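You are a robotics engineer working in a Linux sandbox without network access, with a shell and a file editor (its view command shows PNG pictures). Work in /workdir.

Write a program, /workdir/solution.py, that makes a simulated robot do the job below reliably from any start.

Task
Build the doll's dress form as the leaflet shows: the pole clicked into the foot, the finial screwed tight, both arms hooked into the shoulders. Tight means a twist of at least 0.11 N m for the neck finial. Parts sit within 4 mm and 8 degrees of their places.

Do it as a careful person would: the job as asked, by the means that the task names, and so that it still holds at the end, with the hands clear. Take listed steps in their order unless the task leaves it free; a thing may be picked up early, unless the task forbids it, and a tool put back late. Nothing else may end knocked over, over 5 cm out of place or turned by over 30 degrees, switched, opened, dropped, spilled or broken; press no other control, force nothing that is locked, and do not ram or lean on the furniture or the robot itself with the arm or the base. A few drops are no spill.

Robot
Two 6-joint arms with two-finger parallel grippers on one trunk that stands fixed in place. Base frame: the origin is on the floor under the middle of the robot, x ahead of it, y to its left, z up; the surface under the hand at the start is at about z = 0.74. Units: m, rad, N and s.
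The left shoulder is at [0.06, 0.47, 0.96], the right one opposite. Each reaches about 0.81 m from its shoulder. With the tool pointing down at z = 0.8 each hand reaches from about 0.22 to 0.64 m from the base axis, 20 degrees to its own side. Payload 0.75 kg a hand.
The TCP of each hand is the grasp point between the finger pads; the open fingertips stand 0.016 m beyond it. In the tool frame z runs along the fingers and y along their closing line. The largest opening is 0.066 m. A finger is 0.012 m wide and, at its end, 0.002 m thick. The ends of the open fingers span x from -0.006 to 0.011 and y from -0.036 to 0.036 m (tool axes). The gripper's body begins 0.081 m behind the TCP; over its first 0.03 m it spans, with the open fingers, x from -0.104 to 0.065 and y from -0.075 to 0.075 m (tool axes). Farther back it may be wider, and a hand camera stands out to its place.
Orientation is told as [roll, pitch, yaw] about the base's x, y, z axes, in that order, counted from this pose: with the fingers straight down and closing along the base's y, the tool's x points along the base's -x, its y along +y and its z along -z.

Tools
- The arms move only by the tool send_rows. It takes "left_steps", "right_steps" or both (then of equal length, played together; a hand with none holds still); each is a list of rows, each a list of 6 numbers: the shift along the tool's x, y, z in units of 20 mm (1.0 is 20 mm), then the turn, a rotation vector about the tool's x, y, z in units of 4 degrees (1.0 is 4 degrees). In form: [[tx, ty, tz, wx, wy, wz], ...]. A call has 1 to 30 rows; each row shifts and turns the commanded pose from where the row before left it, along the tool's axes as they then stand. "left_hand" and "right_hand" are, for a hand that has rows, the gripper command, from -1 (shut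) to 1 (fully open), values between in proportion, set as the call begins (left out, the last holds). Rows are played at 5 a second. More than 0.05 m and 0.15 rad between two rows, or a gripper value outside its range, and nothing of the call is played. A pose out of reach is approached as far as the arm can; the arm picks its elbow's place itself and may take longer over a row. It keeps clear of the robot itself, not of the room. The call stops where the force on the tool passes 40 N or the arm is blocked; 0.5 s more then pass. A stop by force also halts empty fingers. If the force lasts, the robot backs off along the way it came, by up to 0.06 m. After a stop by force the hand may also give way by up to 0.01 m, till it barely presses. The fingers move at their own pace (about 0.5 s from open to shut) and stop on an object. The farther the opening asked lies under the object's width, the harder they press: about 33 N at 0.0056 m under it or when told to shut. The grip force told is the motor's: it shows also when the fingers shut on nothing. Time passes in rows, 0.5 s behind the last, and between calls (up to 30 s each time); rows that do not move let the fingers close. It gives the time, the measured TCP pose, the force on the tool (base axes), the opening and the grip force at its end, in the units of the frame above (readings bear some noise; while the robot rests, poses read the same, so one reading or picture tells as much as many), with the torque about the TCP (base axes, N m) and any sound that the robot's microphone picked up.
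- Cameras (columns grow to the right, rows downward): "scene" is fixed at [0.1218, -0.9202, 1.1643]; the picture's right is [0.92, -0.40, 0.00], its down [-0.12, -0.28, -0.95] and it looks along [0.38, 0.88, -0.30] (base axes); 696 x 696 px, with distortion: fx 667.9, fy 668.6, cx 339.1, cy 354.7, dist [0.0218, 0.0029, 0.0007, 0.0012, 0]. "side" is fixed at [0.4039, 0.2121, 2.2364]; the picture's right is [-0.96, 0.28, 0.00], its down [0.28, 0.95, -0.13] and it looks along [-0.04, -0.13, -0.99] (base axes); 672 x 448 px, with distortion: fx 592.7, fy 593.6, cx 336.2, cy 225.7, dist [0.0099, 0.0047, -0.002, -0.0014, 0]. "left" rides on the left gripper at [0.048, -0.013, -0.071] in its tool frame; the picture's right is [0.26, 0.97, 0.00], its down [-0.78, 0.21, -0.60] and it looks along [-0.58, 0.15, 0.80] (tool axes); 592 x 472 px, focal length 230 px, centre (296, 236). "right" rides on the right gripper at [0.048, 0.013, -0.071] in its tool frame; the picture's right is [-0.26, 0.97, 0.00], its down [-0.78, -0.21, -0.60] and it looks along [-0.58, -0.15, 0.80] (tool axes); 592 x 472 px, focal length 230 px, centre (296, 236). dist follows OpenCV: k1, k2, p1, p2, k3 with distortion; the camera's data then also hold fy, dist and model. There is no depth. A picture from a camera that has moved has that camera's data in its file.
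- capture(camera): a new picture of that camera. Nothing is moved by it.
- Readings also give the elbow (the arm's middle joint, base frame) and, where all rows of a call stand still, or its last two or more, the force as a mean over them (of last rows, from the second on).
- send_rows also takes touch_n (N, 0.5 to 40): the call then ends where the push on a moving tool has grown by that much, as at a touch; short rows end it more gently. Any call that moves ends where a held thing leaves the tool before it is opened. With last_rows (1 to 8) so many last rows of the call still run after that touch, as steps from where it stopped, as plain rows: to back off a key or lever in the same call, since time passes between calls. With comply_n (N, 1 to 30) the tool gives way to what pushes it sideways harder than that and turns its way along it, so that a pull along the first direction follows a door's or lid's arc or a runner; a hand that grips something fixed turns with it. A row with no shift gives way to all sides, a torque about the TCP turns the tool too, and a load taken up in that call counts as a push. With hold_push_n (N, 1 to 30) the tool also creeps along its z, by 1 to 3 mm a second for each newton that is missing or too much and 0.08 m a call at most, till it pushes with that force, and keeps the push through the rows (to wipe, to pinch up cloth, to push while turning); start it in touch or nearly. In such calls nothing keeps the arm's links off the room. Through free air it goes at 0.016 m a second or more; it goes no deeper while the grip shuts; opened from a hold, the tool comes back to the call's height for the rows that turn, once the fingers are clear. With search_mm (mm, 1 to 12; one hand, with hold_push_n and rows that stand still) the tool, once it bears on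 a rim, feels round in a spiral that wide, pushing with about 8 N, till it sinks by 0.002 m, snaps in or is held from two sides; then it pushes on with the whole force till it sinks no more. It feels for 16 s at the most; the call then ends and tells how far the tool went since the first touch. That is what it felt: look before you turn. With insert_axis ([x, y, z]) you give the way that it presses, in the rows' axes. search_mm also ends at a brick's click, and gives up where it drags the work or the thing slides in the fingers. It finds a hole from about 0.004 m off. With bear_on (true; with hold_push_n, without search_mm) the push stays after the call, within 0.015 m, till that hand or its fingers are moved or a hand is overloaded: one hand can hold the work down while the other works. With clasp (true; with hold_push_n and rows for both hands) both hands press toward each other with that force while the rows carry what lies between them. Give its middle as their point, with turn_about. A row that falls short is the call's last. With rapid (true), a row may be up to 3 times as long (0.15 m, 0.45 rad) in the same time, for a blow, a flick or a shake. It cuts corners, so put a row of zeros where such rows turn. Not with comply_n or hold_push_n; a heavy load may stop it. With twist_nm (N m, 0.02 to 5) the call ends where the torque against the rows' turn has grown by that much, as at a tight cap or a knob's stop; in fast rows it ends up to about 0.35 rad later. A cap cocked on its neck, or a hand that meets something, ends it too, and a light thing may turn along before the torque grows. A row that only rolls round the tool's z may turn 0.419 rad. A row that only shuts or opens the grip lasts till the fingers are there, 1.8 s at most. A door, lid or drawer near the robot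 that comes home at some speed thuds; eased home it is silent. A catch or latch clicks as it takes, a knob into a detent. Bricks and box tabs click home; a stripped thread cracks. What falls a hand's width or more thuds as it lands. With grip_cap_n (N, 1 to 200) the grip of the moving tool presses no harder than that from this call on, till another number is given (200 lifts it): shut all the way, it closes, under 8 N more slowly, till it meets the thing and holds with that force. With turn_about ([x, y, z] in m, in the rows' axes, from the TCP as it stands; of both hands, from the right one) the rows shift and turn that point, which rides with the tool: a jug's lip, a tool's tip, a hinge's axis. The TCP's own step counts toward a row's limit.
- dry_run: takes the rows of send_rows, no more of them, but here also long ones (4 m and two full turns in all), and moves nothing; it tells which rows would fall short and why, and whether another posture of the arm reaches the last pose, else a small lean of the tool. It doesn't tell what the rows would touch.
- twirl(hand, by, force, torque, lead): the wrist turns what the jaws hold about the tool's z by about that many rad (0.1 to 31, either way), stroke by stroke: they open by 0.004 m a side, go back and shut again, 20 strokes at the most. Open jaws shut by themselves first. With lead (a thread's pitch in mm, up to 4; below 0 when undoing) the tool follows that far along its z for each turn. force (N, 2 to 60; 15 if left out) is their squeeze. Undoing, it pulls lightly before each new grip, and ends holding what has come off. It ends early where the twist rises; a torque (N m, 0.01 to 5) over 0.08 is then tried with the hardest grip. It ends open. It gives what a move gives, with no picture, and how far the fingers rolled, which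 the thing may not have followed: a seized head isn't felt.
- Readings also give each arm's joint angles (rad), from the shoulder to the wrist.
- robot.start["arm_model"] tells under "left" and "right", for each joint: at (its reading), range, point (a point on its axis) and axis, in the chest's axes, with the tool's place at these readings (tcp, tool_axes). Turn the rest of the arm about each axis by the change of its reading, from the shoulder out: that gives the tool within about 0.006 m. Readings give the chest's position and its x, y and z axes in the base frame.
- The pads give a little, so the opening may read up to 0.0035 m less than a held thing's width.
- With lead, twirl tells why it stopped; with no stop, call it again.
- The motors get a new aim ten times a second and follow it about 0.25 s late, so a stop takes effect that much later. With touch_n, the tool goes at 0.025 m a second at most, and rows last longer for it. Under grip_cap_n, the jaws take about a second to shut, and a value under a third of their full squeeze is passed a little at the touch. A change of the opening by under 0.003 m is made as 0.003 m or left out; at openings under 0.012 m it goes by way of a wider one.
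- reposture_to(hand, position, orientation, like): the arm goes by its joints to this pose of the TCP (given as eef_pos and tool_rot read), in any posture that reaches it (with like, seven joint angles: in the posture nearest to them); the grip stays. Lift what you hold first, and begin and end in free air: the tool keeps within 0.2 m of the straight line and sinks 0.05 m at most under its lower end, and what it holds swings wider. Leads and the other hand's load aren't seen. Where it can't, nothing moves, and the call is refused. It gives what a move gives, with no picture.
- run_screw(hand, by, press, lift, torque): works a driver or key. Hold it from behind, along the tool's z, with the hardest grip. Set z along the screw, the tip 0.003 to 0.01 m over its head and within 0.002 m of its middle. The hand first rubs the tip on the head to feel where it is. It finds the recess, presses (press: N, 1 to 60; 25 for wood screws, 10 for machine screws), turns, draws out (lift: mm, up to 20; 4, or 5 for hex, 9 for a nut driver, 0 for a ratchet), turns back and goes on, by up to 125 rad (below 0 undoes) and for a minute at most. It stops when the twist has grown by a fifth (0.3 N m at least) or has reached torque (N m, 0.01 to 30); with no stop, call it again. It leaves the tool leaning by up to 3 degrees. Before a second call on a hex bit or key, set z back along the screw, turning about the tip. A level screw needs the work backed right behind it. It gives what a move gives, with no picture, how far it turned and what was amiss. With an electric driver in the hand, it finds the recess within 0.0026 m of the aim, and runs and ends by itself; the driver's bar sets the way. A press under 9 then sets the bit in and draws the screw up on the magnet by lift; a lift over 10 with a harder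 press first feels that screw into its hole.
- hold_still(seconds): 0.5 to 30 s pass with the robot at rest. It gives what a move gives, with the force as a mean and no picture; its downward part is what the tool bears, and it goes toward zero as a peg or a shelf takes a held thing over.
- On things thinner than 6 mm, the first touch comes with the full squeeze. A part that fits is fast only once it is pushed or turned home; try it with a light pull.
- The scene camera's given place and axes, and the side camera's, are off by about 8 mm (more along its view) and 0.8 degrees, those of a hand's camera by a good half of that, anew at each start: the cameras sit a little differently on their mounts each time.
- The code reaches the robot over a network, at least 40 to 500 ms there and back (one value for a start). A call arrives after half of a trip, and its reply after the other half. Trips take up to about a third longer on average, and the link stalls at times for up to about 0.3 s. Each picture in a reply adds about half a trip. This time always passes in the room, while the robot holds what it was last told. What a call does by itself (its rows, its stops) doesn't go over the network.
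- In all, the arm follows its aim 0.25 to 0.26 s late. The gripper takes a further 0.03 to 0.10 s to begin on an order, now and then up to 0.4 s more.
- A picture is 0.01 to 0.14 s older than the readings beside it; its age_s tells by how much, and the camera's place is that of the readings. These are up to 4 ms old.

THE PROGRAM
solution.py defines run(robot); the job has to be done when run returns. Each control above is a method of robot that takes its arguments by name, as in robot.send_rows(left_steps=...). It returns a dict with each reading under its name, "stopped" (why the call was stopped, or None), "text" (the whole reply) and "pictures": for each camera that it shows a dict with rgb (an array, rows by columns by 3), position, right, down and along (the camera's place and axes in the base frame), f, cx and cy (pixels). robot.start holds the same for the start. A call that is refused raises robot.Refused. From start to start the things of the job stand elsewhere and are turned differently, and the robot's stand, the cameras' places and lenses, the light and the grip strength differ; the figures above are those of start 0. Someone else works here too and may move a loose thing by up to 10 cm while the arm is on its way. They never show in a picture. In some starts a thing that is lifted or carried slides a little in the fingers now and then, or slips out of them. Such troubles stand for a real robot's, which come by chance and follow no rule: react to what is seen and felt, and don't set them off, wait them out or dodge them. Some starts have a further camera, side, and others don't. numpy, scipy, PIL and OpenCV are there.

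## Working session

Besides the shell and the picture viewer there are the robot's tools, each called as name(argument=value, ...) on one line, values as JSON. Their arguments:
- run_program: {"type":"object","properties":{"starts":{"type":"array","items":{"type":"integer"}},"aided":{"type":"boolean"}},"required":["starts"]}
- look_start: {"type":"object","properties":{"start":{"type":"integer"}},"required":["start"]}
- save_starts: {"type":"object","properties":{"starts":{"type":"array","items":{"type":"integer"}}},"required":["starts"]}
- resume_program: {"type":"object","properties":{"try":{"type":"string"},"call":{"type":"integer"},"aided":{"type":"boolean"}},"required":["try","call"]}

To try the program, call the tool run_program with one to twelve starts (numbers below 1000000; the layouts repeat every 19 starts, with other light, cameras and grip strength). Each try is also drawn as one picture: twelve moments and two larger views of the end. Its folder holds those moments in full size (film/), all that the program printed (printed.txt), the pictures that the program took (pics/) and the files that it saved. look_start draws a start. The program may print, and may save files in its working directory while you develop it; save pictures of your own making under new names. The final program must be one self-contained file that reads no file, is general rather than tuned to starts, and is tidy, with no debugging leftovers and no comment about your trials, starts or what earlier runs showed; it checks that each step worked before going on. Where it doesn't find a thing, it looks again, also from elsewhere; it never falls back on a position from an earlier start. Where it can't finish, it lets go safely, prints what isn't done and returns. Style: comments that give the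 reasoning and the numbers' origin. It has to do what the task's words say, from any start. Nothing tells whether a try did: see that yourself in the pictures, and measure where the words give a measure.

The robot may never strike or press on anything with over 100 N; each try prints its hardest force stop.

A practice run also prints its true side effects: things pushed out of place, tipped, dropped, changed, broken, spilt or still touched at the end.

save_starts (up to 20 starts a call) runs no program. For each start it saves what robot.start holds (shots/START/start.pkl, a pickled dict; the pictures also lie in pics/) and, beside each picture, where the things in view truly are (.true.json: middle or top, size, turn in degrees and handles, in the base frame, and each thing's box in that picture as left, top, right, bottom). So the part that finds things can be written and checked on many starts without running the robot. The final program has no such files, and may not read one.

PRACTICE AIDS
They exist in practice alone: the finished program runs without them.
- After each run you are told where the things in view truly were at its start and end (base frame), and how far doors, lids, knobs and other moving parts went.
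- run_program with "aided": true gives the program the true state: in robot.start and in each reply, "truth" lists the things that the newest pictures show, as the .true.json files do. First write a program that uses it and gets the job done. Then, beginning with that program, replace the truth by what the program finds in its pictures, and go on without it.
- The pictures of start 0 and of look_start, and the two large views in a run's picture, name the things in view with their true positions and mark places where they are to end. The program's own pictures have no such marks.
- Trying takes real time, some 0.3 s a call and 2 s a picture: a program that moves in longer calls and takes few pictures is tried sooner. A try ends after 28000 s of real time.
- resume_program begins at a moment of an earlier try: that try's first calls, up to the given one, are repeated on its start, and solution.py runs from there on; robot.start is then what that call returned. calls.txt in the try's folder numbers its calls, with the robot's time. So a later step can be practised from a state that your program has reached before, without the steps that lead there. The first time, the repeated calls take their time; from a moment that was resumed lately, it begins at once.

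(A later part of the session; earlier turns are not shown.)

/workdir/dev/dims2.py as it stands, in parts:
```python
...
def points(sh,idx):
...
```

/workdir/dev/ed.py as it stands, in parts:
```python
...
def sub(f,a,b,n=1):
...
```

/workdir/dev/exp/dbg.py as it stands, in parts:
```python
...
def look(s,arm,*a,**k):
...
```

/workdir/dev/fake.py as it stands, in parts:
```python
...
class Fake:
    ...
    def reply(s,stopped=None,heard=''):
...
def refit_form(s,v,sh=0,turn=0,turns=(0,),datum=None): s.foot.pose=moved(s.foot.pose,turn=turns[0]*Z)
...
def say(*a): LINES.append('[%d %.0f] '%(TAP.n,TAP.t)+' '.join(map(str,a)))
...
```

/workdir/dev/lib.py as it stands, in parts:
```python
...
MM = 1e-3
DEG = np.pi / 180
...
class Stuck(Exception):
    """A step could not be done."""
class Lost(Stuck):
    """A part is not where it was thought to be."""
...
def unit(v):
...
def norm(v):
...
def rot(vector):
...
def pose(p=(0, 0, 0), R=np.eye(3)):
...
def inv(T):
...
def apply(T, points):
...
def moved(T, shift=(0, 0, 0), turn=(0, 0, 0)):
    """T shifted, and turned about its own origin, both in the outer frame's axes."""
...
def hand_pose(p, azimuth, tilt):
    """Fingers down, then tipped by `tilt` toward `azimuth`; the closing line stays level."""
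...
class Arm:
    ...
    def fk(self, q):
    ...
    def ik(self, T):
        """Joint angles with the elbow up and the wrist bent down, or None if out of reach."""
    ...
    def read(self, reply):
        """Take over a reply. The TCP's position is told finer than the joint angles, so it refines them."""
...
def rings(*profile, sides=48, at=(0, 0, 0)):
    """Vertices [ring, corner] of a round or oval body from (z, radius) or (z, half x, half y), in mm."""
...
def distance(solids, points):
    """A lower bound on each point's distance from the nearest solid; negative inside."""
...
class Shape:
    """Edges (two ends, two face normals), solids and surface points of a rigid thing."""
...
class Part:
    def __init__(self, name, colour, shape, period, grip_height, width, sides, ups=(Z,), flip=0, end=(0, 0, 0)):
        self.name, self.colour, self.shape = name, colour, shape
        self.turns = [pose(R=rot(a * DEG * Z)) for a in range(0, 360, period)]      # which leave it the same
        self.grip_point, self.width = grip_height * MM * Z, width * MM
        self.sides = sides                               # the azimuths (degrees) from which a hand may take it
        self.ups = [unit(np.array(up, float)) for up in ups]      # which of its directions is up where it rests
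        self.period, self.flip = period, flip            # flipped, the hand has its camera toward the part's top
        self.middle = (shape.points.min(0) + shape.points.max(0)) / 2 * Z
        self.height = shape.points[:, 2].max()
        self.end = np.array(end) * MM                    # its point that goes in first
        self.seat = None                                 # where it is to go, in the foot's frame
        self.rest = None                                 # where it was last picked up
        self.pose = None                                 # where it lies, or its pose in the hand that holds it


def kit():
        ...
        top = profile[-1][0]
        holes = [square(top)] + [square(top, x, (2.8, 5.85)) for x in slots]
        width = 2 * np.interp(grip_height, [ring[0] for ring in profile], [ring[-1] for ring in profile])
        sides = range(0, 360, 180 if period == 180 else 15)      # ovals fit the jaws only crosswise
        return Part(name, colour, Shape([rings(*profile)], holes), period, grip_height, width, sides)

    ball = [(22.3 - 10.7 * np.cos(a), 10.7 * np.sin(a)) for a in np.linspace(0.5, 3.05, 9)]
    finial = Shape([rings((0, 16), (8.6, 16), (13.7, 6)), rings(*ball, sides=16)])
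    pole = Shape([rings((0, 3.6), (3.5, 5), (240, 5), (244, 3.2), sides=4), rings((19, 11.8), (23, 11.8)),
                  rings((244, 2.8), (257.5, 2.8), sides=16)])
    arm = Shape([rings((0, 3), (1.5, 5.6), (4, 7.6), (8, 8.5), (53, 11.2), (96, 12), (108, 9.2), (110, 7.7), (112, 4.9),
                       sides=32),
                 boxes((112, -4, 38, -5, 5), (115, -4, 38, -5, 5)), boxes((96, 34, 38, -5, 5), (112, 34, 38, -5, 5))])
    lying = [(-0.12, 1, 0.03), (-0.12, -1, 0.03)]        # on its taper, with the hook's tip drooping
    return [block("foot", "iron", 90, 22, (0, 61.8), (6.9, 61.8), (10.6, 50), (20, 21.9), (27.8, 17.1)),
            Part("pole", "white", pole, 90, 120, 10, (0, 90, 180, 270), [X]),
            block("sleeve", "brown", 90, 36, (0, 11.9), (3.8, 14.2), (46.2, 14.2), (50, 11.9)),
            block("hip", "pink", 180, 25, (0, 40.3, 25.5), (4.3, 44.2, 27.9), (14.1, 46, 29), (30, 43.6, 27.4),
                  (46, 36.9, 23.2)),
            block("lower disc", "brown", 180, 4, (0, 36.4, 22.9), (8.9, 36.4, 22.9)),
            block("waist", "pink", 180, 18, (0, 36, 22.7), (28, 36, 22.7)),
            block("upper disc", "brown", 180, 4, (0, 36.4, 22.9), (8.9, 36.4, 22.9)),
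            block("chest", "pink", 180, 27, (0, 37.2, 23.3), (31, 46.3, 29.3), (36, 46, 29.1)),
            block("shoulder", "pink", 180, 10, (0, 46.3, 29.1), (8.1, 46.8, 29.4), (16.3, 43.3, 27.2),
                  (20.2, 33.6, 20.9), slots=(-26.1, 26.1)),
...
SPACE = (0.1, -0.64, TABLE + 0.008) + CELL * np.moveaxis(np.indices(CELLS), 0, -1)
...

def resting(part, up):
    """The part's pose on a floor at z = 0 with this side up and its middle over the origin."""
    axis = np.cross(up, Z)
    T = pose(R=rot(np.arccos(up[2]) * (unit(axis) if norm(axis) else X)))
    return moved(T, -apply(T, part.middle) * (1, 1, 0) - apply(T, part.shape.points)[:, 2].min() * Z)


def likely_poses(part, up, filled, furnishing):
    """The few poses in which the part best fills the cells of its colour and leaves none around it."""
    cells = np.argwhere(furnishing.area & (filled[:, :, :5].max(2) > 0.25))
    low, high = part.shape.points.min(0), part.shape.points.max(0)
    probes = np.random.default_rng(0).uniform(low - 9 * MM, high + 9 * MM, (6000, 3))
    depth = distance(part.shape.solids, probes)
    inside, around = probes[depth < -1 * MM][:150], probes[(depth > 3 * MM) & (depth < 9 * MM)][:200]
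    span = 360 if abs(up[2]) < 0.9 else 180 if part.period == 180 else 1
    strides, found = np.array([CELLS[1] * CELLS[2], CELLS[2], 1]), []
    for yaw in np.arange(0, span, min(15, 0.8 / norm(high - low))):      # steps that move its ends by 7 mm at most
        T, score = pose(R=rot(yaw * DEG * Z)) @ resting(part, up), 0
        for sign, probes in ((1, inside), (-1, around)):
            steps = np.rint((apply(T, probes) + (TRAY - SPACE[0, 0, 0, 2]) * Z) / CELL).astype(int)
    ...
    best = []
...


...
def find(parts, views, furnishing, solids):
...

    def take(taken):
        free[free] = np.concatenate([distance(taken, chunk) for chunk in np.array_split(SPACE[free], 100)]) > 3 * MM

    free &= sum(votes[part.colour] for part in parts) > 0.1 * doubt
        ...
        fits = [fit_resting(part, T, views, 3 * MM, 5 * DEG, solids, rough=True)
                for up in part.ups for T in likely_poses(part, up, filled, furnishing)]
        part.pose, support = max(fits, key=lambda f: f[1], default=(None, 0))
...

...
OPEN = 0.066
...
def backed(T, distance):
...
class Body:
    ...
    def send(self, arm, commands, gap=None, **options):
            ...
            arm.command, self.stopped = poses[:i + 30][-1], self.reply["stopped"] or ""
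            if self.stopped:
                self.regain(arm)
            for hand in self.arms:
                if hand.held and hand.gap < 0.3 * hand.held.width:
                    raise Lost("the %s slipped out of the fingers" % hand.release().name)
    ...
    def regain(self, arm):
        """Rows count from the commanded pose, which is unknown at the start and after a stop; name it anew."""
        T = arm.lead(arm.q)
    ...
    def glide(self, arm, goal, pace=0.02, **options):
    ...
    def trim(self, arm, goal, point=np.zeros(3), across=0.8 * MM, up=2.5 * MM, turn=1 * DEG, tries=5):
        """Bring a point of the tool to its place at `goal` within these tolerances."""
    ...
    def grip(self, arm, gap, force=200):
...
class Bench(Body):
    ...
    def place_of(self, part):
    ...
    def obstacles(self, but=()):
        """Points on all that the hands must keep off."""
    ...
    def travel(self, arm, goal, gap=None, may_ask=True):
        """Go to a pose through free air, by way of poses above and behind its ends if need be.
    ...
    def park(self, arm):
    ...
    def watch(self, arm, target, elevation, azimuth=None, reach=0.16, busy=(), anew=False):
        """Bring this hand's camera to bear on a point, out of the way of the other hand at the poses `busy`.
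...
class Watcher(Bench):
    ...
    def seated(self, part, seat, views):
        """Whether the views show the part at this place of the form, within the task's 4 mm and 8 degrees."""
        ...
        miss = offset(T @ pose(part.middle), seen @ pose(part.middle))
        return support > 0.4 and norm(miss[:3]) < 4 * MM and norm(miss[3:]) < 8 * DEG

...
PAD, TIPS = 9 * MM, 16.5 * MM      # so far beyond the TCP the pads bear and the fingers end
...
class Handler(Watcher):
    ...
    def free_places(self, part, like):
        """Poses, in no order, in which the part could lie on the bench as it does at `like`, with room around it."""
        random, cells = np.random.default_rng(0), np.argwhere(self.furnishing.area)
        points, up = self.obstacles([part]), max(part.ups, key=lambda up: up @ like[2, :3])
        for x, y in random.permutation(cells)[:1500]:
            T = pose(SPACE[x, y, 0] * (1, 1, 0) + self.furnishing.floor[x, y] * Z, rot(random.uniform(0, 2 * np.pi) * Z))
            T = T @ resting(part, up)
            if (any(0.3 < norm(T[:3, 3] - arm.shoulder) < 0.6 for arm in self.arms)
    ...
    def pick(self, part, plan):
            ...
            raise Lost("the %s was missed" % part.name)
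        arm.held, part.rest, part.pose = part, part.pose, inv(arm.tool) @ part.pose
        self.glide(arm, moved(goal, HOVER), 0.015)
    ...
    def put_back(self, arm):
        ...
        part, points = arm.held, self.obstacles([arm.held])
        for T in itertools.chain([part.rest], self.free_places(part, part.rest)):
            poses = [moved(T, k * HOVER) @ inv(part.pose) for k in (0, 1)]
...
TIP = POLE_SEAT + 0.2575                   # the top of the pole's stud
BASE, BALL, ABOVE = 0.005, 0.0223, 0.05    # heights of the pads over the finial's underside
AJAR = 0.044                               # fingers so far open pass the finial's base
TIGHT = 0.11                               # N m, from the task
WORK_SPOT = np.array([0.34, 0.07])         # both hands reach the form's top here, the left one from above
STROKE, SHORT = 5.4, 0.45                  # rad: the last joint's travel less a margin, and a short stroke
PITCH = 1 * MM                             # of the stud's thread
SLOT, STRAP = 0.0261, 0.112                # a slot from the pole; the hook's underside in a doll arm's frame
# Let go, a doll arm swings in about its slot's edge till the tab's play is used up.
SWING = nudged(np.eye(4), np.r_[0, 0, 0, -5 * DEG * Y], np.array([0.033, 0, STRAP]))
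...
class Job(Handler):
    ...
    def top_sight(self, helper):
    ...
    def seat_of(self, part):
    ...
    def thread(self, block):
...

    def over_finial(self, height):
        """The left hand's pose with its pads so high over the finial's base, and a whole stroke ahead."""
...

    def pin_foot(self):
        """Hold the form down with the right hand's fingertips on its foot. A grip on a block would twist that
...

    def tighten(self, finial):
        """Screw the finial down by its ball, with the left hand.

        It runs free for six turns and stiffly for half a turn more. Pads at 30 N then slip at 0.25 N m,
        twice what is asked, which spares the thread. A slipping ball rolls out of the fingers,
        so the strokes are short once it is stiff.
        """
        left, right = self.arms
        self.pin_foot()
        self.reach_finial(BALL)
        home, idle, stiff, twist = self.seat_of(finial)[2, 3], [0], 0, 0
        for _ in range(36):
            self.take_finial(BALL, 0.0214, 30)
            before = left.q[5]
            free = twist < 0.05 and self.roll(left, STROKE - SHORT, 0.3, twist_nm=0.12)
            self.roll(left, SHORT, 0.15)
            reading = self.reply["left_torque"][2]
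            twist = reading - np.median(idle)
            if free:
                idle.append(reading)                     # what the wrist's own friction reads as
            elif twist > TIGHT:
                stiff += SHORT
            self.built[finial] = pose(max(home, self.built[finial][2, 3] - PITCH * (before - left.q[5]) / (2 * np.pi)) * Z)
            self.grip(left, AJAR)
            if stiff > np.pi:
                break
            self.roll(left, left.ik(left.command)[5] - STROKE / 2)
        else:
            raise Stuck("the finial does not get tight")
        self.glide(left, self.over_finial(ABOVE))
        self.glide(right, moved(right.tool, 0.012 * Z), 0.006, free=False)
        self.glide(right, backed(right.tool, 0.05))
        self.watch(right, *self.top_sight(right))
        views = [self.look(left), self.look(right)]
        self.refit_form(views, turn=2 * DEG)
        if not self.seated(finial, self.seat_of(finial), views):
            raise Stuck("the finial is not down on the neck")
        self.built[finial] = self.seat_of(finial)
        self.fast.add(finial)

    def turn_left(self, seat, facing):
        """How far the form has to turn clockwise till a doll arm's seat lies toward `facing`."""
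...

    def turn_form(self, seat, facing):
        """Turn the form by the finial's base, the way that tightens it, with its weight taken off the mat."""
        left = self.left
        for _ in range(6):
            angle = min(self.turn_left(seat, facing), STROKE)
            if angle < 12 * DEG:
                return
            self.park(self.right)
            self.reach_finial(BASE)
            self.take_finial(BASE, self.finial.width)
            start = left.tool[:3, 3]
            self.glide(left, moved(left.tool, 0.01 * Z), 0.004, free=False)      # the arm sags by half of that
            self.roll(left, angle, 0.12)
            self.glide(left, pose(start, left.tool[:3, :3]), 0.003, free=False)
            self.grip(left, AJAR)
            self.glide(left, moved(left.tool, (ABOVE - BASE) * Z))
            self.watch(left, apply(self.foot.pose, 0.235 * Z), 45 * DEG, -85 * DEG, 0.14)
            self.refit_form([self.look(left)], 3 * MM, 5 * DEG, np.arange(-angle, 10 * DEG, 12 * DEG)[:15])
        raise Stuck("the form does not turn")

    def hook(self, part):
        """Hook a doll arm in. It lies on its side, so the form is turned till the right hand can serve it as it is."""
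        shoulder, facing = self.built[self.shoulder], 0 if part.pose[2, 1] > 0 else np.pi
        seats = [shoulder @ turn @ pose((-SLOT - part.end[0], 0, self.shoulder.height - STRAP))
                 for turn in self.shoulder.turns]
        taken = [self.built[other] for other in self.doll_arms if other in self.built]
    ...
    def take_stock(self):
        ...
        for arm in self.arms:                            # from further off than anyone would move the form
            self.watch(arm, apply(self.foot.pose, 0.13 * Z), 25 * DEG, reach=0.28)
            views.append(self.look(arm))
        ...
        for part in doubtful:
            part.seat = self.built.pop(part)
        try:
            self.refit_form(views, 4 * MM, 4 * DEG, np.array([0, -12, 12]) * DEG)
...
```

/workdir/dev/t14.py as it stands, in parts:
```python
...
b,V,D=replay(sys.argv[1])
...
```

```bash
cd /workdir/dev; cat fake.py; cat exp/dbg.py exp/full.py; cat res.py build.py ed.py t14.py rp.py
```

```text
# ideal robot, perfect vision: checks control flow and planning.  fake.py starts...
import sys,json,os
exec(open('/workdir/dev/lib.py').read());exec(open('/workdir/dev/exp/dbg.py').read())
VERB=os.environ.get('V')
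def layout(s):
    T={}
    for c in ['scene','side','left','right']:
        try: d=json.load(open(f'/workdir/shots/{s}/pics/000_{c}.true.json'))
        except: continue
        for t in d['things']: T[(t['name'],tuple(t['centre']))]=t
    return [T[k] for k in sorted(T)]
class Fake:
    class Refused(Exception): pass
    def __init__(s,k):
        s.start=pickle.load(open(f'/workdir/shots/{k}/start.pkl','rb'));s.start['truth']=layout(k)
        s.A={h:Arm(h,s.start) for h in('left','right')};s.t=0;s.strokes=0;s.b=None;s.tq=0.03
    def reply(s,stopped=None,heard=''):
        r=dict(stopped=stopped,heard=heard,time_s=s.t,text='')
        for h,a in s.A.items():
            r[h+'_joint angles']=np.insert(a.q,2,0);r[h+'_eef_pos']=a.fk(a.q)[:3,3];r[h+'_finger_gap']=a.gap;r[h+'_force']=[0,0,0];r[h+'_torque']=[0,0,s.tq]
        return r
    def send_rows(s,**k):
        stop=None;heard=''
        for h,a in s.A.items():
            rows=k.get(h+'_steps')
            if rows is None: continue
            assert 1<=len(rows)<=30
            for r in np.array(rows):
                assert norm(r[:3])*.02<=.05 and norm(r[3:])*4*DEG<=(.15 if r[:5].any() else .419),r
                T=a.command;a.command=moved(T,T[:3,:3]@r[:3]*.02,T[:3,:3]@r[3:]*4*DEG)
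                q=a.ik(a.command)
                if q is None or ((q<a.limits[:,0])|(q>a.limits[:,1])).any(): say('FAKE out of reach',h,q)
                elif np.abs(q-a.q).max()>.5: say('FAKE jump',h,q-a.q);a.q=q
                else: a.q=q
            s.t+=len(rows)*.2+.8
            g=k.get(h+'_hand')
            if g is not None:
                a.gap=(g+1)/2*OPEN
                if g==-1:
                    P=apply(a.tool,PAD*Z);p,T=min(s.b.things(),key=lambda x:distance(x[0].shape.solids,apply(inv(x[1]),P[None]))[0])
                    a.gap=p.width-2*MM if not(P[2]>.99 and s.b.finial in s.b.built) else .02 if P[2]>1.008 else .03
            if 'twist_nm' in k:
                s.strokes+=1
                if s.strokes>7: stop='the torque grew';s.tq=.25
            if s.b.pole in s.b.built and s.b.pole not in s.b.fast and a.gap<.012: heard='snap'
        return s.reply(stop,heard)
    def reposture_to(s,hand,position,orientation,like): o=orientation;s.A[hand].command=pose(position,rot(o[2]*Z)@rot(o[1]*Y)@rot(o[0]*X)@DOWN);return s.reply()
    def hold_still(s,seconds): s.t+=seconds;return s.reply()
    def capture(s,camera): s.t+=.5;return dict(s.reply(),pictures={camera:s.start['pictures'][camera]})
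class View:
    def __init__(s,picture,camera,owner,arms): s.camera=camera;s.tools={a:a.tool for a in arms}
def fit(shape,T,*a,**k):
    TAP.fits.append(dict(support=1.,step=np.zeros(6)));return T,1.
def squared(p,T,v): return T
Calibration.locate=lambda s,a,p:a.tool@a.mount
Calibration.count=lambda s,a:9
Arm.FRICTION=Arm.FRICTION*0.05;Arm.GEAR_FRICTION=Arm.SAG=Arm.SAG*0;Arm.STIFFNESS=Arm.STIFFNESS*30
def furnish(s,views):
    D=things();f=np.array(D['dress form foot'][0]['centre']);g=SPACE[:,:,0];x,y=g[...,0]-f[0],g[...,1]-f[1]
    paper=(x>.19)&(y<-.05)&(y>-.52);trays=(np.abs(x+.03)<.155)&(np.abs(np.abs(y)-.25)<.14)
    if 'leaflet' in D: c=D['leaflet'][0]['centre'];paper=(g[...,0]>c[0]-.09)&(np.abs(g[...,1]-c[1])<.21)
    s.area=(x>-.21)&(np.abs(y)<.58)&shrunk(~paper,4);s.floor=np.where(trays,TRAY,TABLE);pts=[g[trays&~shrunk(trays,1)]*(1,1,0)+RIM*Z]
    for j in np.nonzero(paper.any(0))[0][::3]: pts.append(g[paper[:,j].argmax(),j]+np.outer(np.arange(0,.27,.012),Z+.36*X))
    s.points=np.concatenate(pts+[g[::4,0]*(1,0,0)+(0,f[1]-.6,TABLE+z) for z in(.02,.05,.08)]);s.wall=f[1]+.612
Furnishing.__init__=furnish
def spot(s,parts,views):
    if s.foot.pose is not None:
        for p in parts: p.pose=KEPT[p]
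        return
    from_truth(s,parts)
    for p in s.doll_arms:
        if p in parts:
            c=np.array(things()['padded arm'][p is s.doll_arms[1]]['centre']);T=pose(R=rot(-np.pi/2*Z)@rot([0,0,0]))
            R=resting(p,p.ups[0]);R=pose(R=rot(-heading(R[:3,2])*Z))@R;p.pose=moved(R,[c[0],c[1]-.0125*np.sign(R[1,0]),TRAY])
    if s.pole in parts: s.pole.pose=moved(s.pole.pose,[0,0,0])
Watcher.spot=spot
def refit_form(s,v,sh=0,turn=0,turns=(0,),datum=None): s.foot.pose=moved(s.foot.pose,turn=turns[0]*Z)
Watcher.refit_form=refit_form
keep=lambda s,n:None
NT=[0]
def _ft(s):
    if sys.exc_info()[0]:
        print(' '.join(f.name+':'+str(f.lineno) for f in traceback.extract_tb(sys.exc_info()[2]) if f.name!='g'),TAP.tag);raise KeyError
spy(Job,'free_hands',None,_ft)
KEPT={}
spy(Job,'free_hands',lambda s,r:KEPT.update({p:p.pose for p in s.parts}))
instrument()
LINES=[]
def say(*a): LINES.append('[%d %.0f] '%(TAP.n,TAP.t)+' '.join(map(str,a)))
for k in map(int,sys.argv[1:]):
    LINES.clear();R=Fake(k);b,_=begin(R,Job);R.b=b;t=time.time()
    for a in b.arms: a.droop*=0
    try: b.build()
    except KeyError: pass
    print('start',k,'calls',TAP.n,'sim %.0f'%TAP.t,'cpu %.0f'%(time.time()-t),'left',[p.name for _,p in b.steps_left()],'foot',(b.foot.pose[:2,3]*1e3).round())
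    if VERB: print('\n'.join(l for l in LINES if any(w in l for w in VERB.split(','))))
    else: print(' '.join('%s%s/%s/%s>%s%s'%(w[3][0],w[5][1:],w[7],w[9],w[10],'' if w[12]=='0' else 'd'+w[12]) if w[2]=='plan' else 'PUT' if w[2]=='put' else 'FAKE' for w in map(str.split,LINES) if w[2] in('plan','put','FAKE')))


# ---- dev only
import pickle,os,sys,time,traceback,copy
np.set_printoptions(precision=1,suppress=True,linewidth=200)
class Tap:
    def __init__(s,robot): s.r=robot;s.start=robot.start;s.Refused=robot.Refused;s.n=0;s.calls=[];s.truth=robot.start.get('truth');s.t=0;s.tag='';s.pic=None;s.moves=[];s.shots=[];s.fits=[]
    def __getattr__(s,k):
        if k.startswith('_'): raise AttributeError(k)
        def f(**a):
            s.n+=1;r=getattr(s.r,k)(**a)
            if r.get('truth'): s.truth=r['truth']
            if k=='capture': s.pic=r['pictures'][a['camera']]
            s.t=r.get('time_s',s.t)
            if r.get('stopped'): say('STOPPED',r['stopped'])
            for l in r.get('text','').split('\n'):
                if not l.startswith(('left_','right_','chest','time_s','left joints','right joints','stop','the commanded')) and l.strip() and k not in('capture','dry_run'): say(l[:300])
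            s.calls.append((k,a,{x:y if x!='pictures' else {c:{u:v for u,v in p.items() if u!='rgb'} for c,p in y.items()} for x,y in r.items() if x!='truth'}));return r
        return f
TAP=None
_follow,_look,_fit=Body.follow,Body.look,fit
def follow(s,arm,path,**k):
    q0=arm.q.copy();d,f=arm.droop.copy(),0;ok=_follow(s,arm,path,**k)
    TAP.moves.append(dict(n=TAP.n,arm=arm.name,q0=q0,q=arm.q.copy(),goal=path[-1]-arm.bias,droop=d,friction=f,force=arm.force,k=k,rows=len(path),gap=arm.gap,tag=TAP.tag,e=offset(arm.fk(path[-1]),arm.tool)));return ok
def look(s,arm,*a,**k):
    n=len(s.calibration.sights);v=_look(s,arm,*a,**k);v.i=len(TAP.shots)
    TAP.shots.append(dict(TAP.pic,cam=arm.name,tag=TAP.tag,T=v.camera,grid=len(s.calibration.sights)>n,q={a.name:a.q.copy() for a in s.arms},tool={a.name:a.tool for a in s.arms},gap={a.name:a.gap for a in s.arms},mount=arm.mount,truth=TAP.truth,n=TAP.n));return v
def fit(shape,T,views,spread,pivot=np.zeros(3),held_by=None,solids=NO_SOLIDS,**k):
    out=_fit(shape,T,views,spread,pivot,held_by,solids,**k)
    if not QUIET and sys._getframe(2).f_code.co_name!='find': TAP.fits.append(dict(n=TAP.n,tag=TAP.tag,support=out[1],step=offset(T,out[0]),T=out[0],T0=T,spread=spread,pivot=pivot,held=held_by and held_by.name,shape=getattr(shape,'name','form'),views=[(getattr(v,'i',-1),edge_points(shape,v.tools[held_by]@out[0] if held_by else out[0],v,solids,pivot)[0].astype(np.float32)) for v in views]))
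    return out
QUIET=False
Body.follow,Body.look=follow,look
def scene(tag='',cam='scene'):
    TAP.capture(camera=cam);TAP.shots.append(dict(TAP.pic,cam=cam,tag=tag,truth=TAP.truth,n=TAP.n))
def save(s):
    pickle.dump(dict(moves=TAP.moves,shots=TAP.shots,fits=TAP.fits,start=TAP.start,calls=TAP.calls,x=s.calibration.x,arms={a.name:dict(bias=a.bias,mount=a.mount) for a in s.arms}),open('log.pkl','wb'))
class _P(pickle.Pickler):
    def persistent_id(s,o):
        if isinstance(o,type) and o.__name__ in('Arm','Part','Shape','Calibration','View','Furnishing'): return o.__name__
        if o is TAP: return 'TAP'
    def reducer_override(s,o):
        if type(o).__name__ in('Arm','Part','Shape','Calibration','View','Furnishing'):
            import copyreg
            return copyreg._reconstructor,(type(o),object,None),o.__dict__
        return NotImplemented
class _U(pickle.Unpickler):
    def persistent_load(s,k): return TAP if k=='TAP' else globals()[k]
def keep(s,name,**extra):
    d=dict(s.__dict__);d.pop('survey',0);d['look_on']=None;d['reply']={k:v for k,v in s.reply.items() if k not in('pictures','truth')}
    with open(f'ck_{name}.pkl','wb') as f: _P(f).dump((d,extra,{k:v for k,v in TAP.start.items() if k!='pictures'},TAP.n,TAP.truth))
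    say('CK',name)
def begin(robot,cls,path=None):
    global TAP
    TAP=Tap(robot)
    if path is None: b=cls(TAP);extra={}
    else:
        import glob
        d,extra,TAP.start,TAP.n,TAP.truth=_U(open(glob.glob('/workdir/runs/%s*/ck_%s.pkl'%path if '_' not in path[0] else '/workdir/runs/%s/ck_%s.pkl'%path)[0],'rb')).load()
        b=cls.__new__(cls);b.__dict__.update(d)
        for p,new in zip(b.parts,kit()): new.pose,new.seat,new.rest=p.pose,getattr(p,'seat',None),getattr(p,'rest',None);p.__dict__.update(new.__dict__)
    b.__dict__.update(extra.pop('_set',{}))
    for p in b.parts: p.shape.name=p.name
    return b,extra
NAMES={'foot':'dress form foot','pole':'square pole','sleeve':'pole sleeve','hip':'hip block','lower disc':'waist disc','upper disc':'waist disc','waist':'waist block','chest':'chest block','shoulder':'shoulder block','neck':'neck block','finial':'neck finial','first arm':'padded arm','second arm':'padded arm'}
def things(truth=None):
    truth=truth or TAP.truth;d={}
    for x in (truth['things'] if isinstance(truth,dict) else truth): d.setdefault(x['name'],[]).append(x)
    return d
def tr(name): return ' '.join('%s y%.0f t%.0f'%(x['centre'],x['yaw'],x['tilt']) for x in things().get(NAMES[name],[]))
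def from_truth(b,only=None):
    D=things()
    for p in b.parts:
        if only and p not in only: continue
        x=D[NAMES[p.name]][-1 if p.name in('upper disc','second arm') else 0];c=np.array(x['centre'])
        if p.name=='pole': p.pose=pose(c-[.129,0,0],rot([0,np.pi/2,0]))
        elif 'arm' in p.name: p.pose=pose(c+[-.0575,-.0125,-.001],rot([0,88*DEG,0])@rot(np.pi/2*Z))
        else: p.pose=pose(c-[0,0,x['size'][2]/2],rot(x['yaw']*DEG*Z))
def err(arm,T): return np.round(offset(T,arm.tool)*1e3,1)
def show(T): return '%s r%s'%((T[:3,3]*1e3).round(1),(rotvec(T)/DEG).round(1))

def say(*a):
    t=' '.join(map(str,a));open('dbg.txt','a').write('[%d %.0f] %s\n'%(TAP.n,TAP.t,t))
def spy(cls,name,after=None,before=None):
    f=getattr(cls,name)
    @functools.wraps(f)
    def g(s,*a,**k):
        if before: before(s,*a,**k)
        r=f(s,*a,**k)
        if after: after(s,r,*a,**k)
        return r
    setattr(cls,name,g)
def rel(b,arm):
    p=arm.held;T=inv(b.place(p.seat))@arm.tool@p.pose
    return '%s r%s'%((apply(T,p.end)-p.end)*1e3,rotvec(T)/DEG)
def instrument():
    def tag(n):
        def f(s,p): TAP.tag=p.name;say('==',n,p.name)
        return f
    def done(n):
        def f(s,r,p):
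            s.doubted=None;keep(s,n+'_'+p.name.split()[0]);say('done',TAP.truth and tr(p.name),'| foot',TAP.truth and tr('foot'),show(s.foot.pose))
        return f
    for n in('stand_pole','click_pole','thread','cap','tighten','hook'): spy(Job,n,done(n),tag(n))
    spy(Job,'prepare',lambda s,r,p,w:say('plan',r.arm.name,'w %.2f'%r.worth,'tilt %.0f'%(np.arccos(-r.grasp[2,2])/DEG),'az %.0f %.0f'%(heading((p.pose@r.grasp)[:3,2])/DEG,heading((r.way.entry@r.grasp)[:3,2])/DEG),'drop %.0f'%((r.way.end-s.place(r.way.seat))[2,3]*1e3)))
    spy(Job,'put',None,lambda s,a,T:say('put',a.held.name,show(T)))
    spy(Job,'pick',lambda s,r,p,a:say('picked gap %.1f'%(a.arm.gap*1e3),'from %.0f'%(a.gap*1e3)))
    spy(Job,'compare',lambda s,r,a,*x:say('compare',rel(s,a),'sup',np.round([f['support']*100 for f in TAP.fits[-6:]]),'F',a.force))
    spy(Job,'trim',lambda s,r,a,*x,**k:a.held and say('trim',r,rel(s,a)))
    spy(Job,'leave',None,lambda s,a,*x:say('leave',rel(s,a),'F',a.force))
    spy(Job,'seated',lambda s,r,p,*x:say('seated',p.name,r,'%.2f'%TAP.fits[-1]['support'],TAP.fits[-1]['step']*1e3))
    spy(Job,'press',lambda s,r,a,f,p:say('press',f[2],a.force,s.sounds))
    spy(Job,'roll',lambda s,r,a,x,*y,**k:x>0 and say('roll %.1f'%x,r,'q6 %.2f'%s.left.q[5],'tq',s.reply['left_torque'][2],'gap',s.left.gap))
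    spy(Job,'turn_form',lambda s,r,*a:say('turned',show(s.foot.pose),TAP.truth and tr('shoulder'),TAP.truth and tr('foot')))
    spy(Job,'search',lambda s,r,p:say('search',p.name,show(p.pose),TAP.truth and tr(p.name)))
    spy(Job,'survey',lambda s,r:say('survey missing',[p.name for p in s.parts if p.pose is None],len(s.calibration.sights)))
    spy(Job,'free_hands',None,lambda s:say('free_hands',(str(sys.exc_info()[1]),' '.join(f.name+':'+str(f.lineno) for f in traceback.extract_tb(sys.exc_info()[2]) if f.name!='g')) if sys.exc_info()[0] else ''))
NT=[];MAXT=3
def dev(robot,path=None,fix=None):
    instrument();b,_=begin(robot,Job,path)
    def limit(s):
        if sys.exc_info()[0]:
            NT.append(0)
            if len(NT)>MAXT: scene('end');raise KeyError('enough')
    spy(Job,'free_hands',None,limit)
    try:
        if path: b.survey=lambda:b.__dict__.pop('survey')
        if fix: fix(b)
        b.build();b.free_hands()
    except BaseException as e: say(traceback.format_exc(-3));print(repr(e))
    print('left:',len(b.steps_left()),[p.name for _,p in b.steps_left()[:1]]);save(b)
def run(robot): dev(robot)
# res.py RUN ckname : build a resume program and print the call number
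import sys,re,subprocess
run,ck=sys.argv[1:3]
open('exp/r1.py','w').write(f"def run(robot): dev(robot,({run!r},{ck!r}))\n")
subprocess.run(['python3','build.py','r1'])
print([l for l in open(f'/workdir/runs/{run}/dbg.txt') if 'CK '+ck in l])
import glob,sys
src=''.join(open(f).read() for f in sorted(glob.glob('/workdir/dev/src/*.py')))
open('/workdir/dev/lib.py','w').write(src)
if len(sys.argv)>1:
    src+=open('/workdir/dev/exp/dbg.py').read()+open(f'/workdir/dev/exp/{sys.argv[1]}.py').read()
open('/workdir/solution.py','w').write(src)
compile(src,'solution.py','exec')
import sys
def sub(f,a,b,n=1):
    p='/workdir/dev/src/'+f+'.py';s=open(p).read()
    assert s.count(a)==n,(f,s.count(a),a[:80]);open(p,'w').write(s.replace(a,b))
def block(f,start,end,new):
    "replace from the text `start` up to (not including) the text `end`"
    p='/workdir/dev/src/'+f+'.py';s=open(p).read()
    assert s.count(start)==1,(f,s.count(start),start);i=s.index(start);j=s.index(end,i+1) if end else len(s)
    open(p,'w').write(s[:i]+new+s[j:])
from rp import *
import rp
b,V,D=replay(sys.argv[1])
_fr=rp.fit_resting
def fr(part,T,*a,**k):
    out=_fr(part,T,*a,**k)
    if part.name=='pole': print(apply(T,part.middle)*1e3,heading(T[:3,2])/DEG,'->',apply(out[0],part.middle)*1e3,heading(out[0][:3,2])/DEG,out[1])
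    return out
rp.fit_resting=fr
b.spot(b.parts,V);print(D['square pole'],[p.name for p in b.parts if p.pose is None])
votes=tally(V,SPACE);doubt=3*(votes['mat']+votes['tray'])+.5;f=votes['white']/(votes['white']+doubt)
ims=[cv2.resize(np.dstack([f[:,:,k]*255,f[:,:,k]*255,np.maximum(f[:,:,k],.3*b.furnishing.area)*255]).astype(np.uint8)[20:150,80:200],None,fx=2.6,fy=2.6,interpolation=0) for k in range(2,6)]
c=np.array(D['square pole'][0]['centre'])
for v in V[8:]:
    u=v.project(c[None])[0]
    if 0<u[0]<592 and 0<u[1]<472: ims.append(cv2.resize(v.raw[...,::-1],(312,338)))
mont(ims,'/workdir/pics/v.png',4)
# replay the first survey of a logged run offline:  b,views,truth=replay('032_start11')
import sys
exec(open('/workdir/dev/lib.py').read());exec(open('/workdir/dev/exp/dbg.py').read())
from view import load,label,mont,bgr
QUIET=True
def say(*a): pass
def replay(run):
    global TAP
    L=pickle.load(open(f'/workdir/runs/{run}/log.pkl','rb'));st=L['start']
    class R:
        start=st;Refused=KeyError
        def reposture_to(s,**k): raise KeyError
    b=Job(R());TAP=Tap(R());A={a.name:a for a in b.arms}
    shots=[(a,st['pictures'][a.name],st) for a in b.arms];prev=st
    for a,p,_ in shots: b.calibration.locate(a,p)
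    import glob;files=[f for f in sorted(glob.glob(f'/workdir/runs/{run}/pics/*.png'),key=lambda f:int(f.split('/')[-1].split('_')[0])) if '/000_' not in f]
    for n,(k,a,r) in enumerate(L['calls'][:28],1):
        if k=='capture':
            c=a['camera'];p=dict(r['pictures'][c],rgb=cv2.imread(files.pop(0))[...,::-1].copy())
            shots.append((A[c],p,prev));b.calibration.locate(A[c],p)
        else: prev=r;b.hear(r)
    V=[]
    for a,p,then in shots:
        b.hear(then);v=View(p,b.calibration.locate(a,p),a,b.arms);v.raw=p['rgb'];V.append(v)
    b.furnishing=Furnishing(V)
    return b,V,things(st['truth'])
```

```bash
cd /workdir/dev; cat > /tmp/e1.py <<'EOF'
from ed import *
# 1. a stop resets both commands
sub('g_move','''            if self.stopped:
                self.regain(arm)
            for hand in self.arms:
                if hand.held''','''            for hand in self.arms if self.stopped else ():
                self.regain(hand)
            for hand in self.arms:
                if hand.held''')
sub('g_move','''which is unknown at the start and after a stop; name it anew."""''','''which is unknown at the start and after either hand's stop."""''')
# 5. rest poses
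sub('e_parts','''        self.ups = [unit(np.array(up, float)) for up in ups]      # which of its directions is up where it rests
''','')
sub('e_parts','''        self.height = shape.points[:, 2].max()
''','''        self.height = shape.points[:, 2].max()
        self.rests = [self.resting(unit(np.array(up, float))) for up in ups]
''')
sub('e_parts','''        self.rest = None                                 # where it was last picked up
        self.pose = None                                 # where it lies, or its pose in the hand that holds it
''','''        self.source = None                               # where it was last picked up
        self.pose = None                                 # where it lies, or its pose in the hand that holds it

    def resting(self, up):
        """Its pose on a floor at z = 0 with this side up and its middle over the origin."""
        axis = np.cross(up, Z)
        T = pose(R=rot(np.arccos(up[2]) * (unit(axis) if norm(axis) else X)))
        return moved(T, -apply(T, self.middle) * (1, 1, 0) - apply(T, self.shape.points)[:, 2].min() * Z)
''')
sub('e_parts','''    pole = Shape([rings((0, 3.6), (3.5, 5), (240, 5), (244, 3.2), sides=4), rings((19, 11.8), (23, 11.8)),
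                  rings((244, 2.8), (257.5, 2.8), sides=16)])
''','''    pole = Part("pole", "white", Shape([rings((0, 3.6), (3.5, 5), (240, 5), (244, 3.2), sides=4),
                                        rings((19, 11.8), (23, 11.8)), rings((244, 2.8), (257.5, 2.8), sides=16)]),
                90, 120, 10, (0, 90, 180, 270), [X])
    pole.rests.append(moved(pole.rests[0], 5.2 * MM * Z))        # on its cradles
''')
sub('e_parts','''            Part("pole", "white", pole, 90, 120, 10, (0, 90, 180, 270), [X]),
''','''            pole,
''')
block('f_wchart','def resting(part, up):','def likely_poses','')
sub('f_wchart','def likely_poses(part, up, filled, furnishing):','def likely_poses(part, rest, filled, furnishing):')
sub('f_wchart','span = 360 if abs(up[2]) < 0.9','span = 360 if abs(rest[2, 2]) < 0.9')
sub('f_wchart','@ resting(part, up), 0','@ rest, 0')
sub('f_wchart','for up in part.ups for T in likely_poses(part, up, filled, furnishing)]','for rest in part.rests for T in likely_poses(part, rest, filled, furnishing)]')
sub('f_wchart','''        free[free] = np.concatenate([distance(taken, chunk) for chunk in np.array_split(SPACE[free], 100)]) > 3 * MM
''','''        inside = np.zeros_like(free)
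        inside[free] = np.concatenate([distance(taken, chunk) for chunk in np.array_split(SPACE[free], 100)]) < 3 * MM
        free[inside.any(2)] = False                      # and the cells above, which borrow the thing's colours
''')
sub('j_hand','''        points, up = self.obstacles([part]), max(part.ups, key=lambda up: up @ like[2, :3])
''','''        points, rest = self.obstacles([part]), max(part.rests, key=lambda rest: rest[2, :3] @ like[2, :3])
''')
sub('j_hand','T = T @ resting(part, up)','T = T @ rest')
sub('j_hand','arm.held, part.rest, part.pose','arm.held, part.source, part.pose')
sub('j_hand','itertools.chain([part.rest], self.free_places(part, part.rest))','itertools.chain([part.source], self.free_places(part, part.source))')
# 4
sub('i_search','return support > 0.4 and norm(miss[:3])','return support > 0.32 and norm(miss[:3])')
sub('k_job','''            self.watch(arm, apply(self.foot.pose, 0.13 * Z), 25 * DEG, reach=0.28)''','''            self.watch(arm, apply(self.foot.pose, 0.13 * Z), 25 * DEG, arm.side * 70 * DEG, 0.28)''')
sub('k_job','''            part.seat = self.built.pop(part)
''','''            part.seat, part.pose = self.built.pop(part), None
''')
# 2, 3
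sub('k_job','''BASE, BALL, ABOVE = 0.005, 0.0223, 0.05    # heights of the pads over the finial's underside
AJAR = 0.044                               # fingers so far open pass the finial's base
TIGHT = 0.11                               # N m, from the task
''','''BALL, BALL_WIDTH = 0.0223, 0.0214           # the finial's ball: its middle over the finial's underside
AJAR = 0.044                               # fingers so far open pass the finial's base
TIGHT, IDLE = 0.11, 0.03                   # N m: the task's twist, and what the wrist's own friction reads as
''')
block('k_job','    def over_finial','    def pin_foot','''    def from_above(self, part, height, roll):
        """The left hand's pose straight down on the form, with its pads so high on a part and this last joint angle."""
        q = self.left.ik(hand_pose(apply(self.place_of(part), (height + PAD) * Z), 0, 0))
        if q is None:
            raise Stuck("the top of the form is out of reach")
        return self.left.fk(np.r_[q[:5], roll + self.left.bias[5]])

    def reach_down(self, part, height, roll, gap):
        """Bring the left hand's fingers down round the form's top. Returns the pose above it where they came from."""
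        self.travel(self.left, self.from_above(self.finial, 0.05, roll), gap, may_ask=False)
        self.refit_form([self.look(self.left)])
        over = self.from_above(self.finial, 0.05, roll)
        self.trim(self.left, over, up=5 * MM, across=1.5 * MM, turn=2 * DEG, tries=3)
        self.glide(self.left, self.from_above(part, height, roll), 0.008)

    def take_hold(self, part, height, roll, width, force=200):
        self.trim(self.left, self.from_above(part, height, roll), PAD * Z, up=1.5 * MM, turn=2 * DEG, tries=3)
        self.grip(self.left, 0, force)
        if abs(self.left.gap + 2 * MM - width) > 4 * MM:
            raise Lost("the %s was missed" % part.name)

    def rise(self):
        self.glide(self.left, self.from_above(self.finial, 0.05, self.left.q[5]), 0.012)

''')
sub('k_job',' Returns the pose above it where they came from.','')
sub('k_job','''        over = self.from_above(self.finial, 0.05, roll)
        self.trim(self.left, over, up=5 * MM, across=1.5 * MM, turn=2 * DEG, tries=3)
''','''        self.trim(self.left, self.from_above(self.finial, 0.05, roll), across=1.5 * MM, up=5 * MM, turn=2 * DEG, tries=3)
''')
block('k_job','    def tighten','    def turn_left','''    def tighten(self, finial):
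        """Screw the finial down by its ball, with the left hand.

        It runs free for six turns and stiffly for half a turn more. Pads at 30 N then slip at 0.25 to 0.45 N m,
        well over what is asked and under what harms the thread. A slipping ball rolls out of the fingers,
        so the strokes are short once it is stiff.
        """
        left, right = self.arms
        self.pin_foot()
        self.reach_down(finial, BALL, STROKE / 2, AJAR)
        home, stiff, twist = self.seat_of(finial)[2, 3], 0, 0
        for _ in range(60):
            self.take_hold(finial, BALL, STROKE / 2, BALL_WIDTH, 30)
            for angle in [STROKE / 4] * 4 if twist < 0.75 * TIGHT else [SHORT]:
                self.roll(left, angle, 0.25)
                twist = self.reply["left_torque"][2] - IDLE
                if twist >= 0.75 * TIGHT:
                    break
            height = self.built[finial][2, 3] - PITCH * (STROKE / 2 - left.q[5]) / (2 * np.pi)
            self.built[finial] = pose(max(home, height) * Z)
            self.grip(left, AJAR)
            if height < home + PITCH and twist > TIGHT:  # earlier than that, a twist is not from the neck
                stiff += SHORT
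                if stiff > np.pi or stiff > SHORT and twist > 2.5 * TIGHT:
                    break
            self.roll(left, left.ik(left.command)[5] - STROKE / 2)
        else:
            raise Stuck("the finial does not get tight")
        self.rise()
        self.glide(right, moved(right.tool, 0.012 * Z), 0.006, free=False)
        self.glide(right, backed(right.tool, 0.05))
        self.watch(right, *self.top_sight(right))
        views = [self.look(left), self.look(right)]
        self.refit_form(views, turn=4 * DEG, turns=np.array([0, -12, -24]) * DEG)
        if not self.seated(finial, self.seat_of(finial), views):
            raise Stuck("the finial is not down on the neck")
        self.built[finial] = self.seat_of(finial)
        self.fast.add(finial)

''')
block('k_job','    def turn_form','    def hook','''    def turn_form(self, seat, facing):
        """Turn the form by its shoulder block, the way that tightens the finial."""
        left, block, end = self.left, self.shoulder, self.left.limits[5, 1] - 0.1
        height = block.grip_point[2]
        for _ in range(5):
            angle = self.turn_left(seat, facing)
            if angle < 12 * DEG:
                return
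            self.park(self.right)
            # Of the two holds across the oval, take the one that leaves the last joint the longer way.
            across = (inv(self.from_above(block, height, 0)) @ self.place_of(block))[:2, 1]
            roll = end - (end - np.arctan2(across[0], across[1]) + left.bias[5] * 0) % np.pi
            self.reach_down(block, height, roll, OPEN)
            self.take_hold(block, height, roll, block.width)
            # The block's hole takes up its play before the pole follows; turning back sets it square again.
            self.roll(left, min(angle + PLAY, roll + end), 0.12)
            self.roll(left, -PLAY, 0.05)
            self.foot.pose = moved(self.foot.pose, turn=(left.q[5] - roll) * Z)
            self.grip(left, OPEN)
            self.rise()
            self.watch(left, apply(self.foot.pose, 0.235 * Z), 45 * DEG, -85 * DEG, 0.14)
            self.refit_form([self.look(left)], 3 * MM, 5 * DEG, np.array([0, 12, -12]) * DEG)
        raise Stuck("the form does not turn")

''')
sub('k_job',' + left.bias[5] * 0)',')')
sub('k_job','''PITCH = 1 * MM                             # of the stud's thread
''','''PITCH = 1 * MM                             # of the stud's thread
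PLAY = 6 * DEG                             # of a block on the pole, either way
''')
import re
p='fake.py';s=open(p).read()
s=s.replace("R=resting(p,p.ups[0])","R=p.rests[0]")
s=s.replace("a.gap=p.width-2*MM if not(P[2]>.99 and s.b.finial in s.b.built) else .02 if P[2]>1.008 else .03","a.gap=p.width-2*MM if not(P[2]>.99 and s.b.finial in s.b.built) else .02\n                    if p is s.b.shoulder and p in s.b.built: say('hold yaw',(inv(T)@a.tool)[:2,1],'q5',a.q[5])")
s=s.replace("""            if 'twist_nm' in k:
                s.strokes+=1
                if s.strokes>7: stop='the torque grew';s.tq=.25
""","""            if h=='left' and .019<a.gap<.021 and s.b.finial in s.b.built and s.b.finial not in s.b.fast:
                s.strokes+=np.array(rows)[:,5].sum()*4;s.tq=.03 if s.strokes<2265 else .2 if s.strokes<2446 else .33
""")
open(p,'w').write(s)
p='exp/dbg.py';s=open(p).read()
s=s.replace("new.pose,new.seat,new.rest=p.pose,getattr(p,'seat',None),getattr(p,'rest',None)","new.pose,new.seat,new.source=p.pose,getattr(p,'seat',None),getattr(p,'source',None)")
s=s.replace("lambda s,r,a,x,*y,**k:x>0 and say('roll %.1f'%x","lambda s,r,a,x,*y,**k:(x>0 or a.gap>.05) and say('roll %.2f'%x")
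open(p,'w').write(s)
EOF
python3 /tmp/e1.py 2>&1 || (cd /workdir/dev; PYTHONPATH=. python3 /tmp/e1.py); python3 build.py full; V=roll,hold,turned,FAKE python3 -u fake.py 0 | cut -c1-200; python3 t14.py 032_start11 | tail -20
```

```text
Traceback (most recent call last):
  File "/tmp/e1.py", line 1, in <module>
    from ed import *
ModuleNotFoundError: No module named 'ed'
Trouble: the shoulder was missed.
build:1705 hook:1634 turn_form:1616 take_hold:1541 first arm
start 0 calls 353 sim 711 cpu 46 left ['first arm', 'second arm'] foot [340.  70.]
[267 545] roll 1.35 True q6 1.35 tq 0.03 gap 0.02
[268 547] roll 1.35 True q6 -0.00 tq 0.03 gap 0.02
[269 549] roll 1.35 True q6 -1.35 tq 0.03 gap 0.02
[270 551] roll 1.35 True q6 -2.70 tq 0.03 gap 0.02
[274 559] roll 1.35 True q6 1.35 tq 0.03 gap 0.02
[275 561] roll 1.35 True q6 -0.00 tq 0.03 gap 0.02
[276 563] roll 1.35 True q6 -1.35 tq 0.03 gap 0.02
[277 565] roll 1.35 True q6 -2.70 tq 0.03 gap 0.02
[282 576] roll 1.35 True q6 1.35 tq 0.03 gap 0.02
[283 578] roll 1.35 True q6 -0.00 tq 0.03 gap 0.02
[284 580] roll 1.35 True q6 -1.35 tq 0.03 gap 0.02
[285 582] roll 1.35 True q6 -2.70 tq 0.03 gap 0.02
[289 590] roll 1.35 True q6 1.35 tq 0.03 gap 0.02
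[290 592] roll 1.35 True q6 -0.00 tq 0.03 gap 0.02
[291 594] roll 1.35 True q6 -1.35 tq 0.03 gap 0.02
[292 596] roll 1.35 True q6 -2.70 tq 0.03 gap 0.02
[297 606] roll 1.35 True q6 1.35 tq 0.03 gap 0.02
[298 608] roll 1.35 True q6 -0.00 tq 0.03 gap 0.02
[299 610] roll 1.35 True q6 -1.35 tq 0.03 gap 0.02
[300 612] roll 1.35 True q6 -2.70 tq 0.03 gap 0.02
[304 621] roll 1.35 True q6 1.35 tq 0.03 gap 0.02
[305 623] roll 1.35 True q6 -0.00 tq 0.03 gap 0.02
[306 625] roll 1.35 True q6 -1.35 tq 0.03 gap 0.02
[307 627] roll 1.35 True q6 -2.70 tq 0.03 gap 0.02
[312 637] roll 1.35 True q6 1.35 tq 0.03 gap 0.02
[313 639] roll 1.35 True q6 -0.00 tq 0.03 gap 0.02
[314 641] roll 1.35 True q6 -1.35 tq 0.03 gap 0.02
[315 643] roll 1.35 True q6 -2.70 tq 0.03 gap 0.02
[319 652] roll 1.35 True q6 1.35 tq 0.03 gap 0.02
[320 654] roll 1.35 True q6 -0.00 tq 0.2 gap 0.02
[324 660] roll 0.45 True q6 2.25 tq 0.2 gap 0.02
[328 666] roll 0.45 True q6 2.25 tq 0.2 gap 0.02
[332 671] roll 0.45 True q6 2.25 tq 0.2 gap 0.02
[336 677] roll 0.45 True q6 2.25 tq 0.2 gap 0.02
[340 682] roll 0.45 True q6 2.25 tq 0.33 gap 0.02
[353 711] free_hands ('the shoulder was missed', 'build:1705 hook:1634 turn_form:1616 take_hold:1541')
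[428.  -32.  756.8] -1.2942995082341444 -> [417.5 -34.9 760.4] -0.6573575533727221 0.3170731707317073
[348.  -32.  756.8] 177.41140098353173 -> [365.2 -35.8 761.8] -179.99403382357846 0.2865853658536585
[284.  -32.  756.8] 4.867966025964693 -> [287.9 -32.7 756.9] -0.5776462910018181 0.2
[320.  -28.  756.8] 177.41140098353173 -> [319.6 -26.9 754.8] 170.4513364126321 0.10276679841897234
[392.  -32.  756.8] 180.0 -> [403.7 -35.6 760.1] -177.64043540576554 0.225
[312.  -32.  756.8] 11.03023156016353 -> [315.8 -34.9 760.1] -0.6416099527048768 0.25609756097560976
[352.  -40.  756.8] -13.618830576631744 -> [354.3 -35.  759.3] -2.720667631186838 0.2114695340501792
[400. -36. 762.] -1.2942995082341444 -> [402.9 -36.1 762. ] 0.050422074686695253 0.6402877697841727
[428. -36. 762.] -1.2942995082341444 -> [425.7 -35.9 761.8] 0.07241149937647515 0.3548387096774194
[388. -36. 762.] 177.41140098353173 -> [392.4 -36.  761.8] -179.86198815510085 0.29652996845425866
[360. -36. 762.] 180.0 -> [372.6 -36.  761.9] -179.96055188273718 0.28307692307692306
[332. -36. 762.] 180.0 -> [334.9 -36.5 762.6] 179.64545989858212 0.2527075812274368
[416. -36. 762.] 177.41140098353173 -> [426.  -35.9 760.6] -171.78862981852555 0.1861198738170347
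[456. -36. 762.] -1.2942995082341444 -> [448.2 -35.8 761.7] 0.10254595055863452 0.3007246376811594
[{'name': 'square pole', 'centre': [0.402, -0.04, 0.762], 'size': [0.024, 0.024, 0.258], 'yaw': -90.0, 'tilt': 90, 'foot_top_z': [0.75, 0.774]}] []
```

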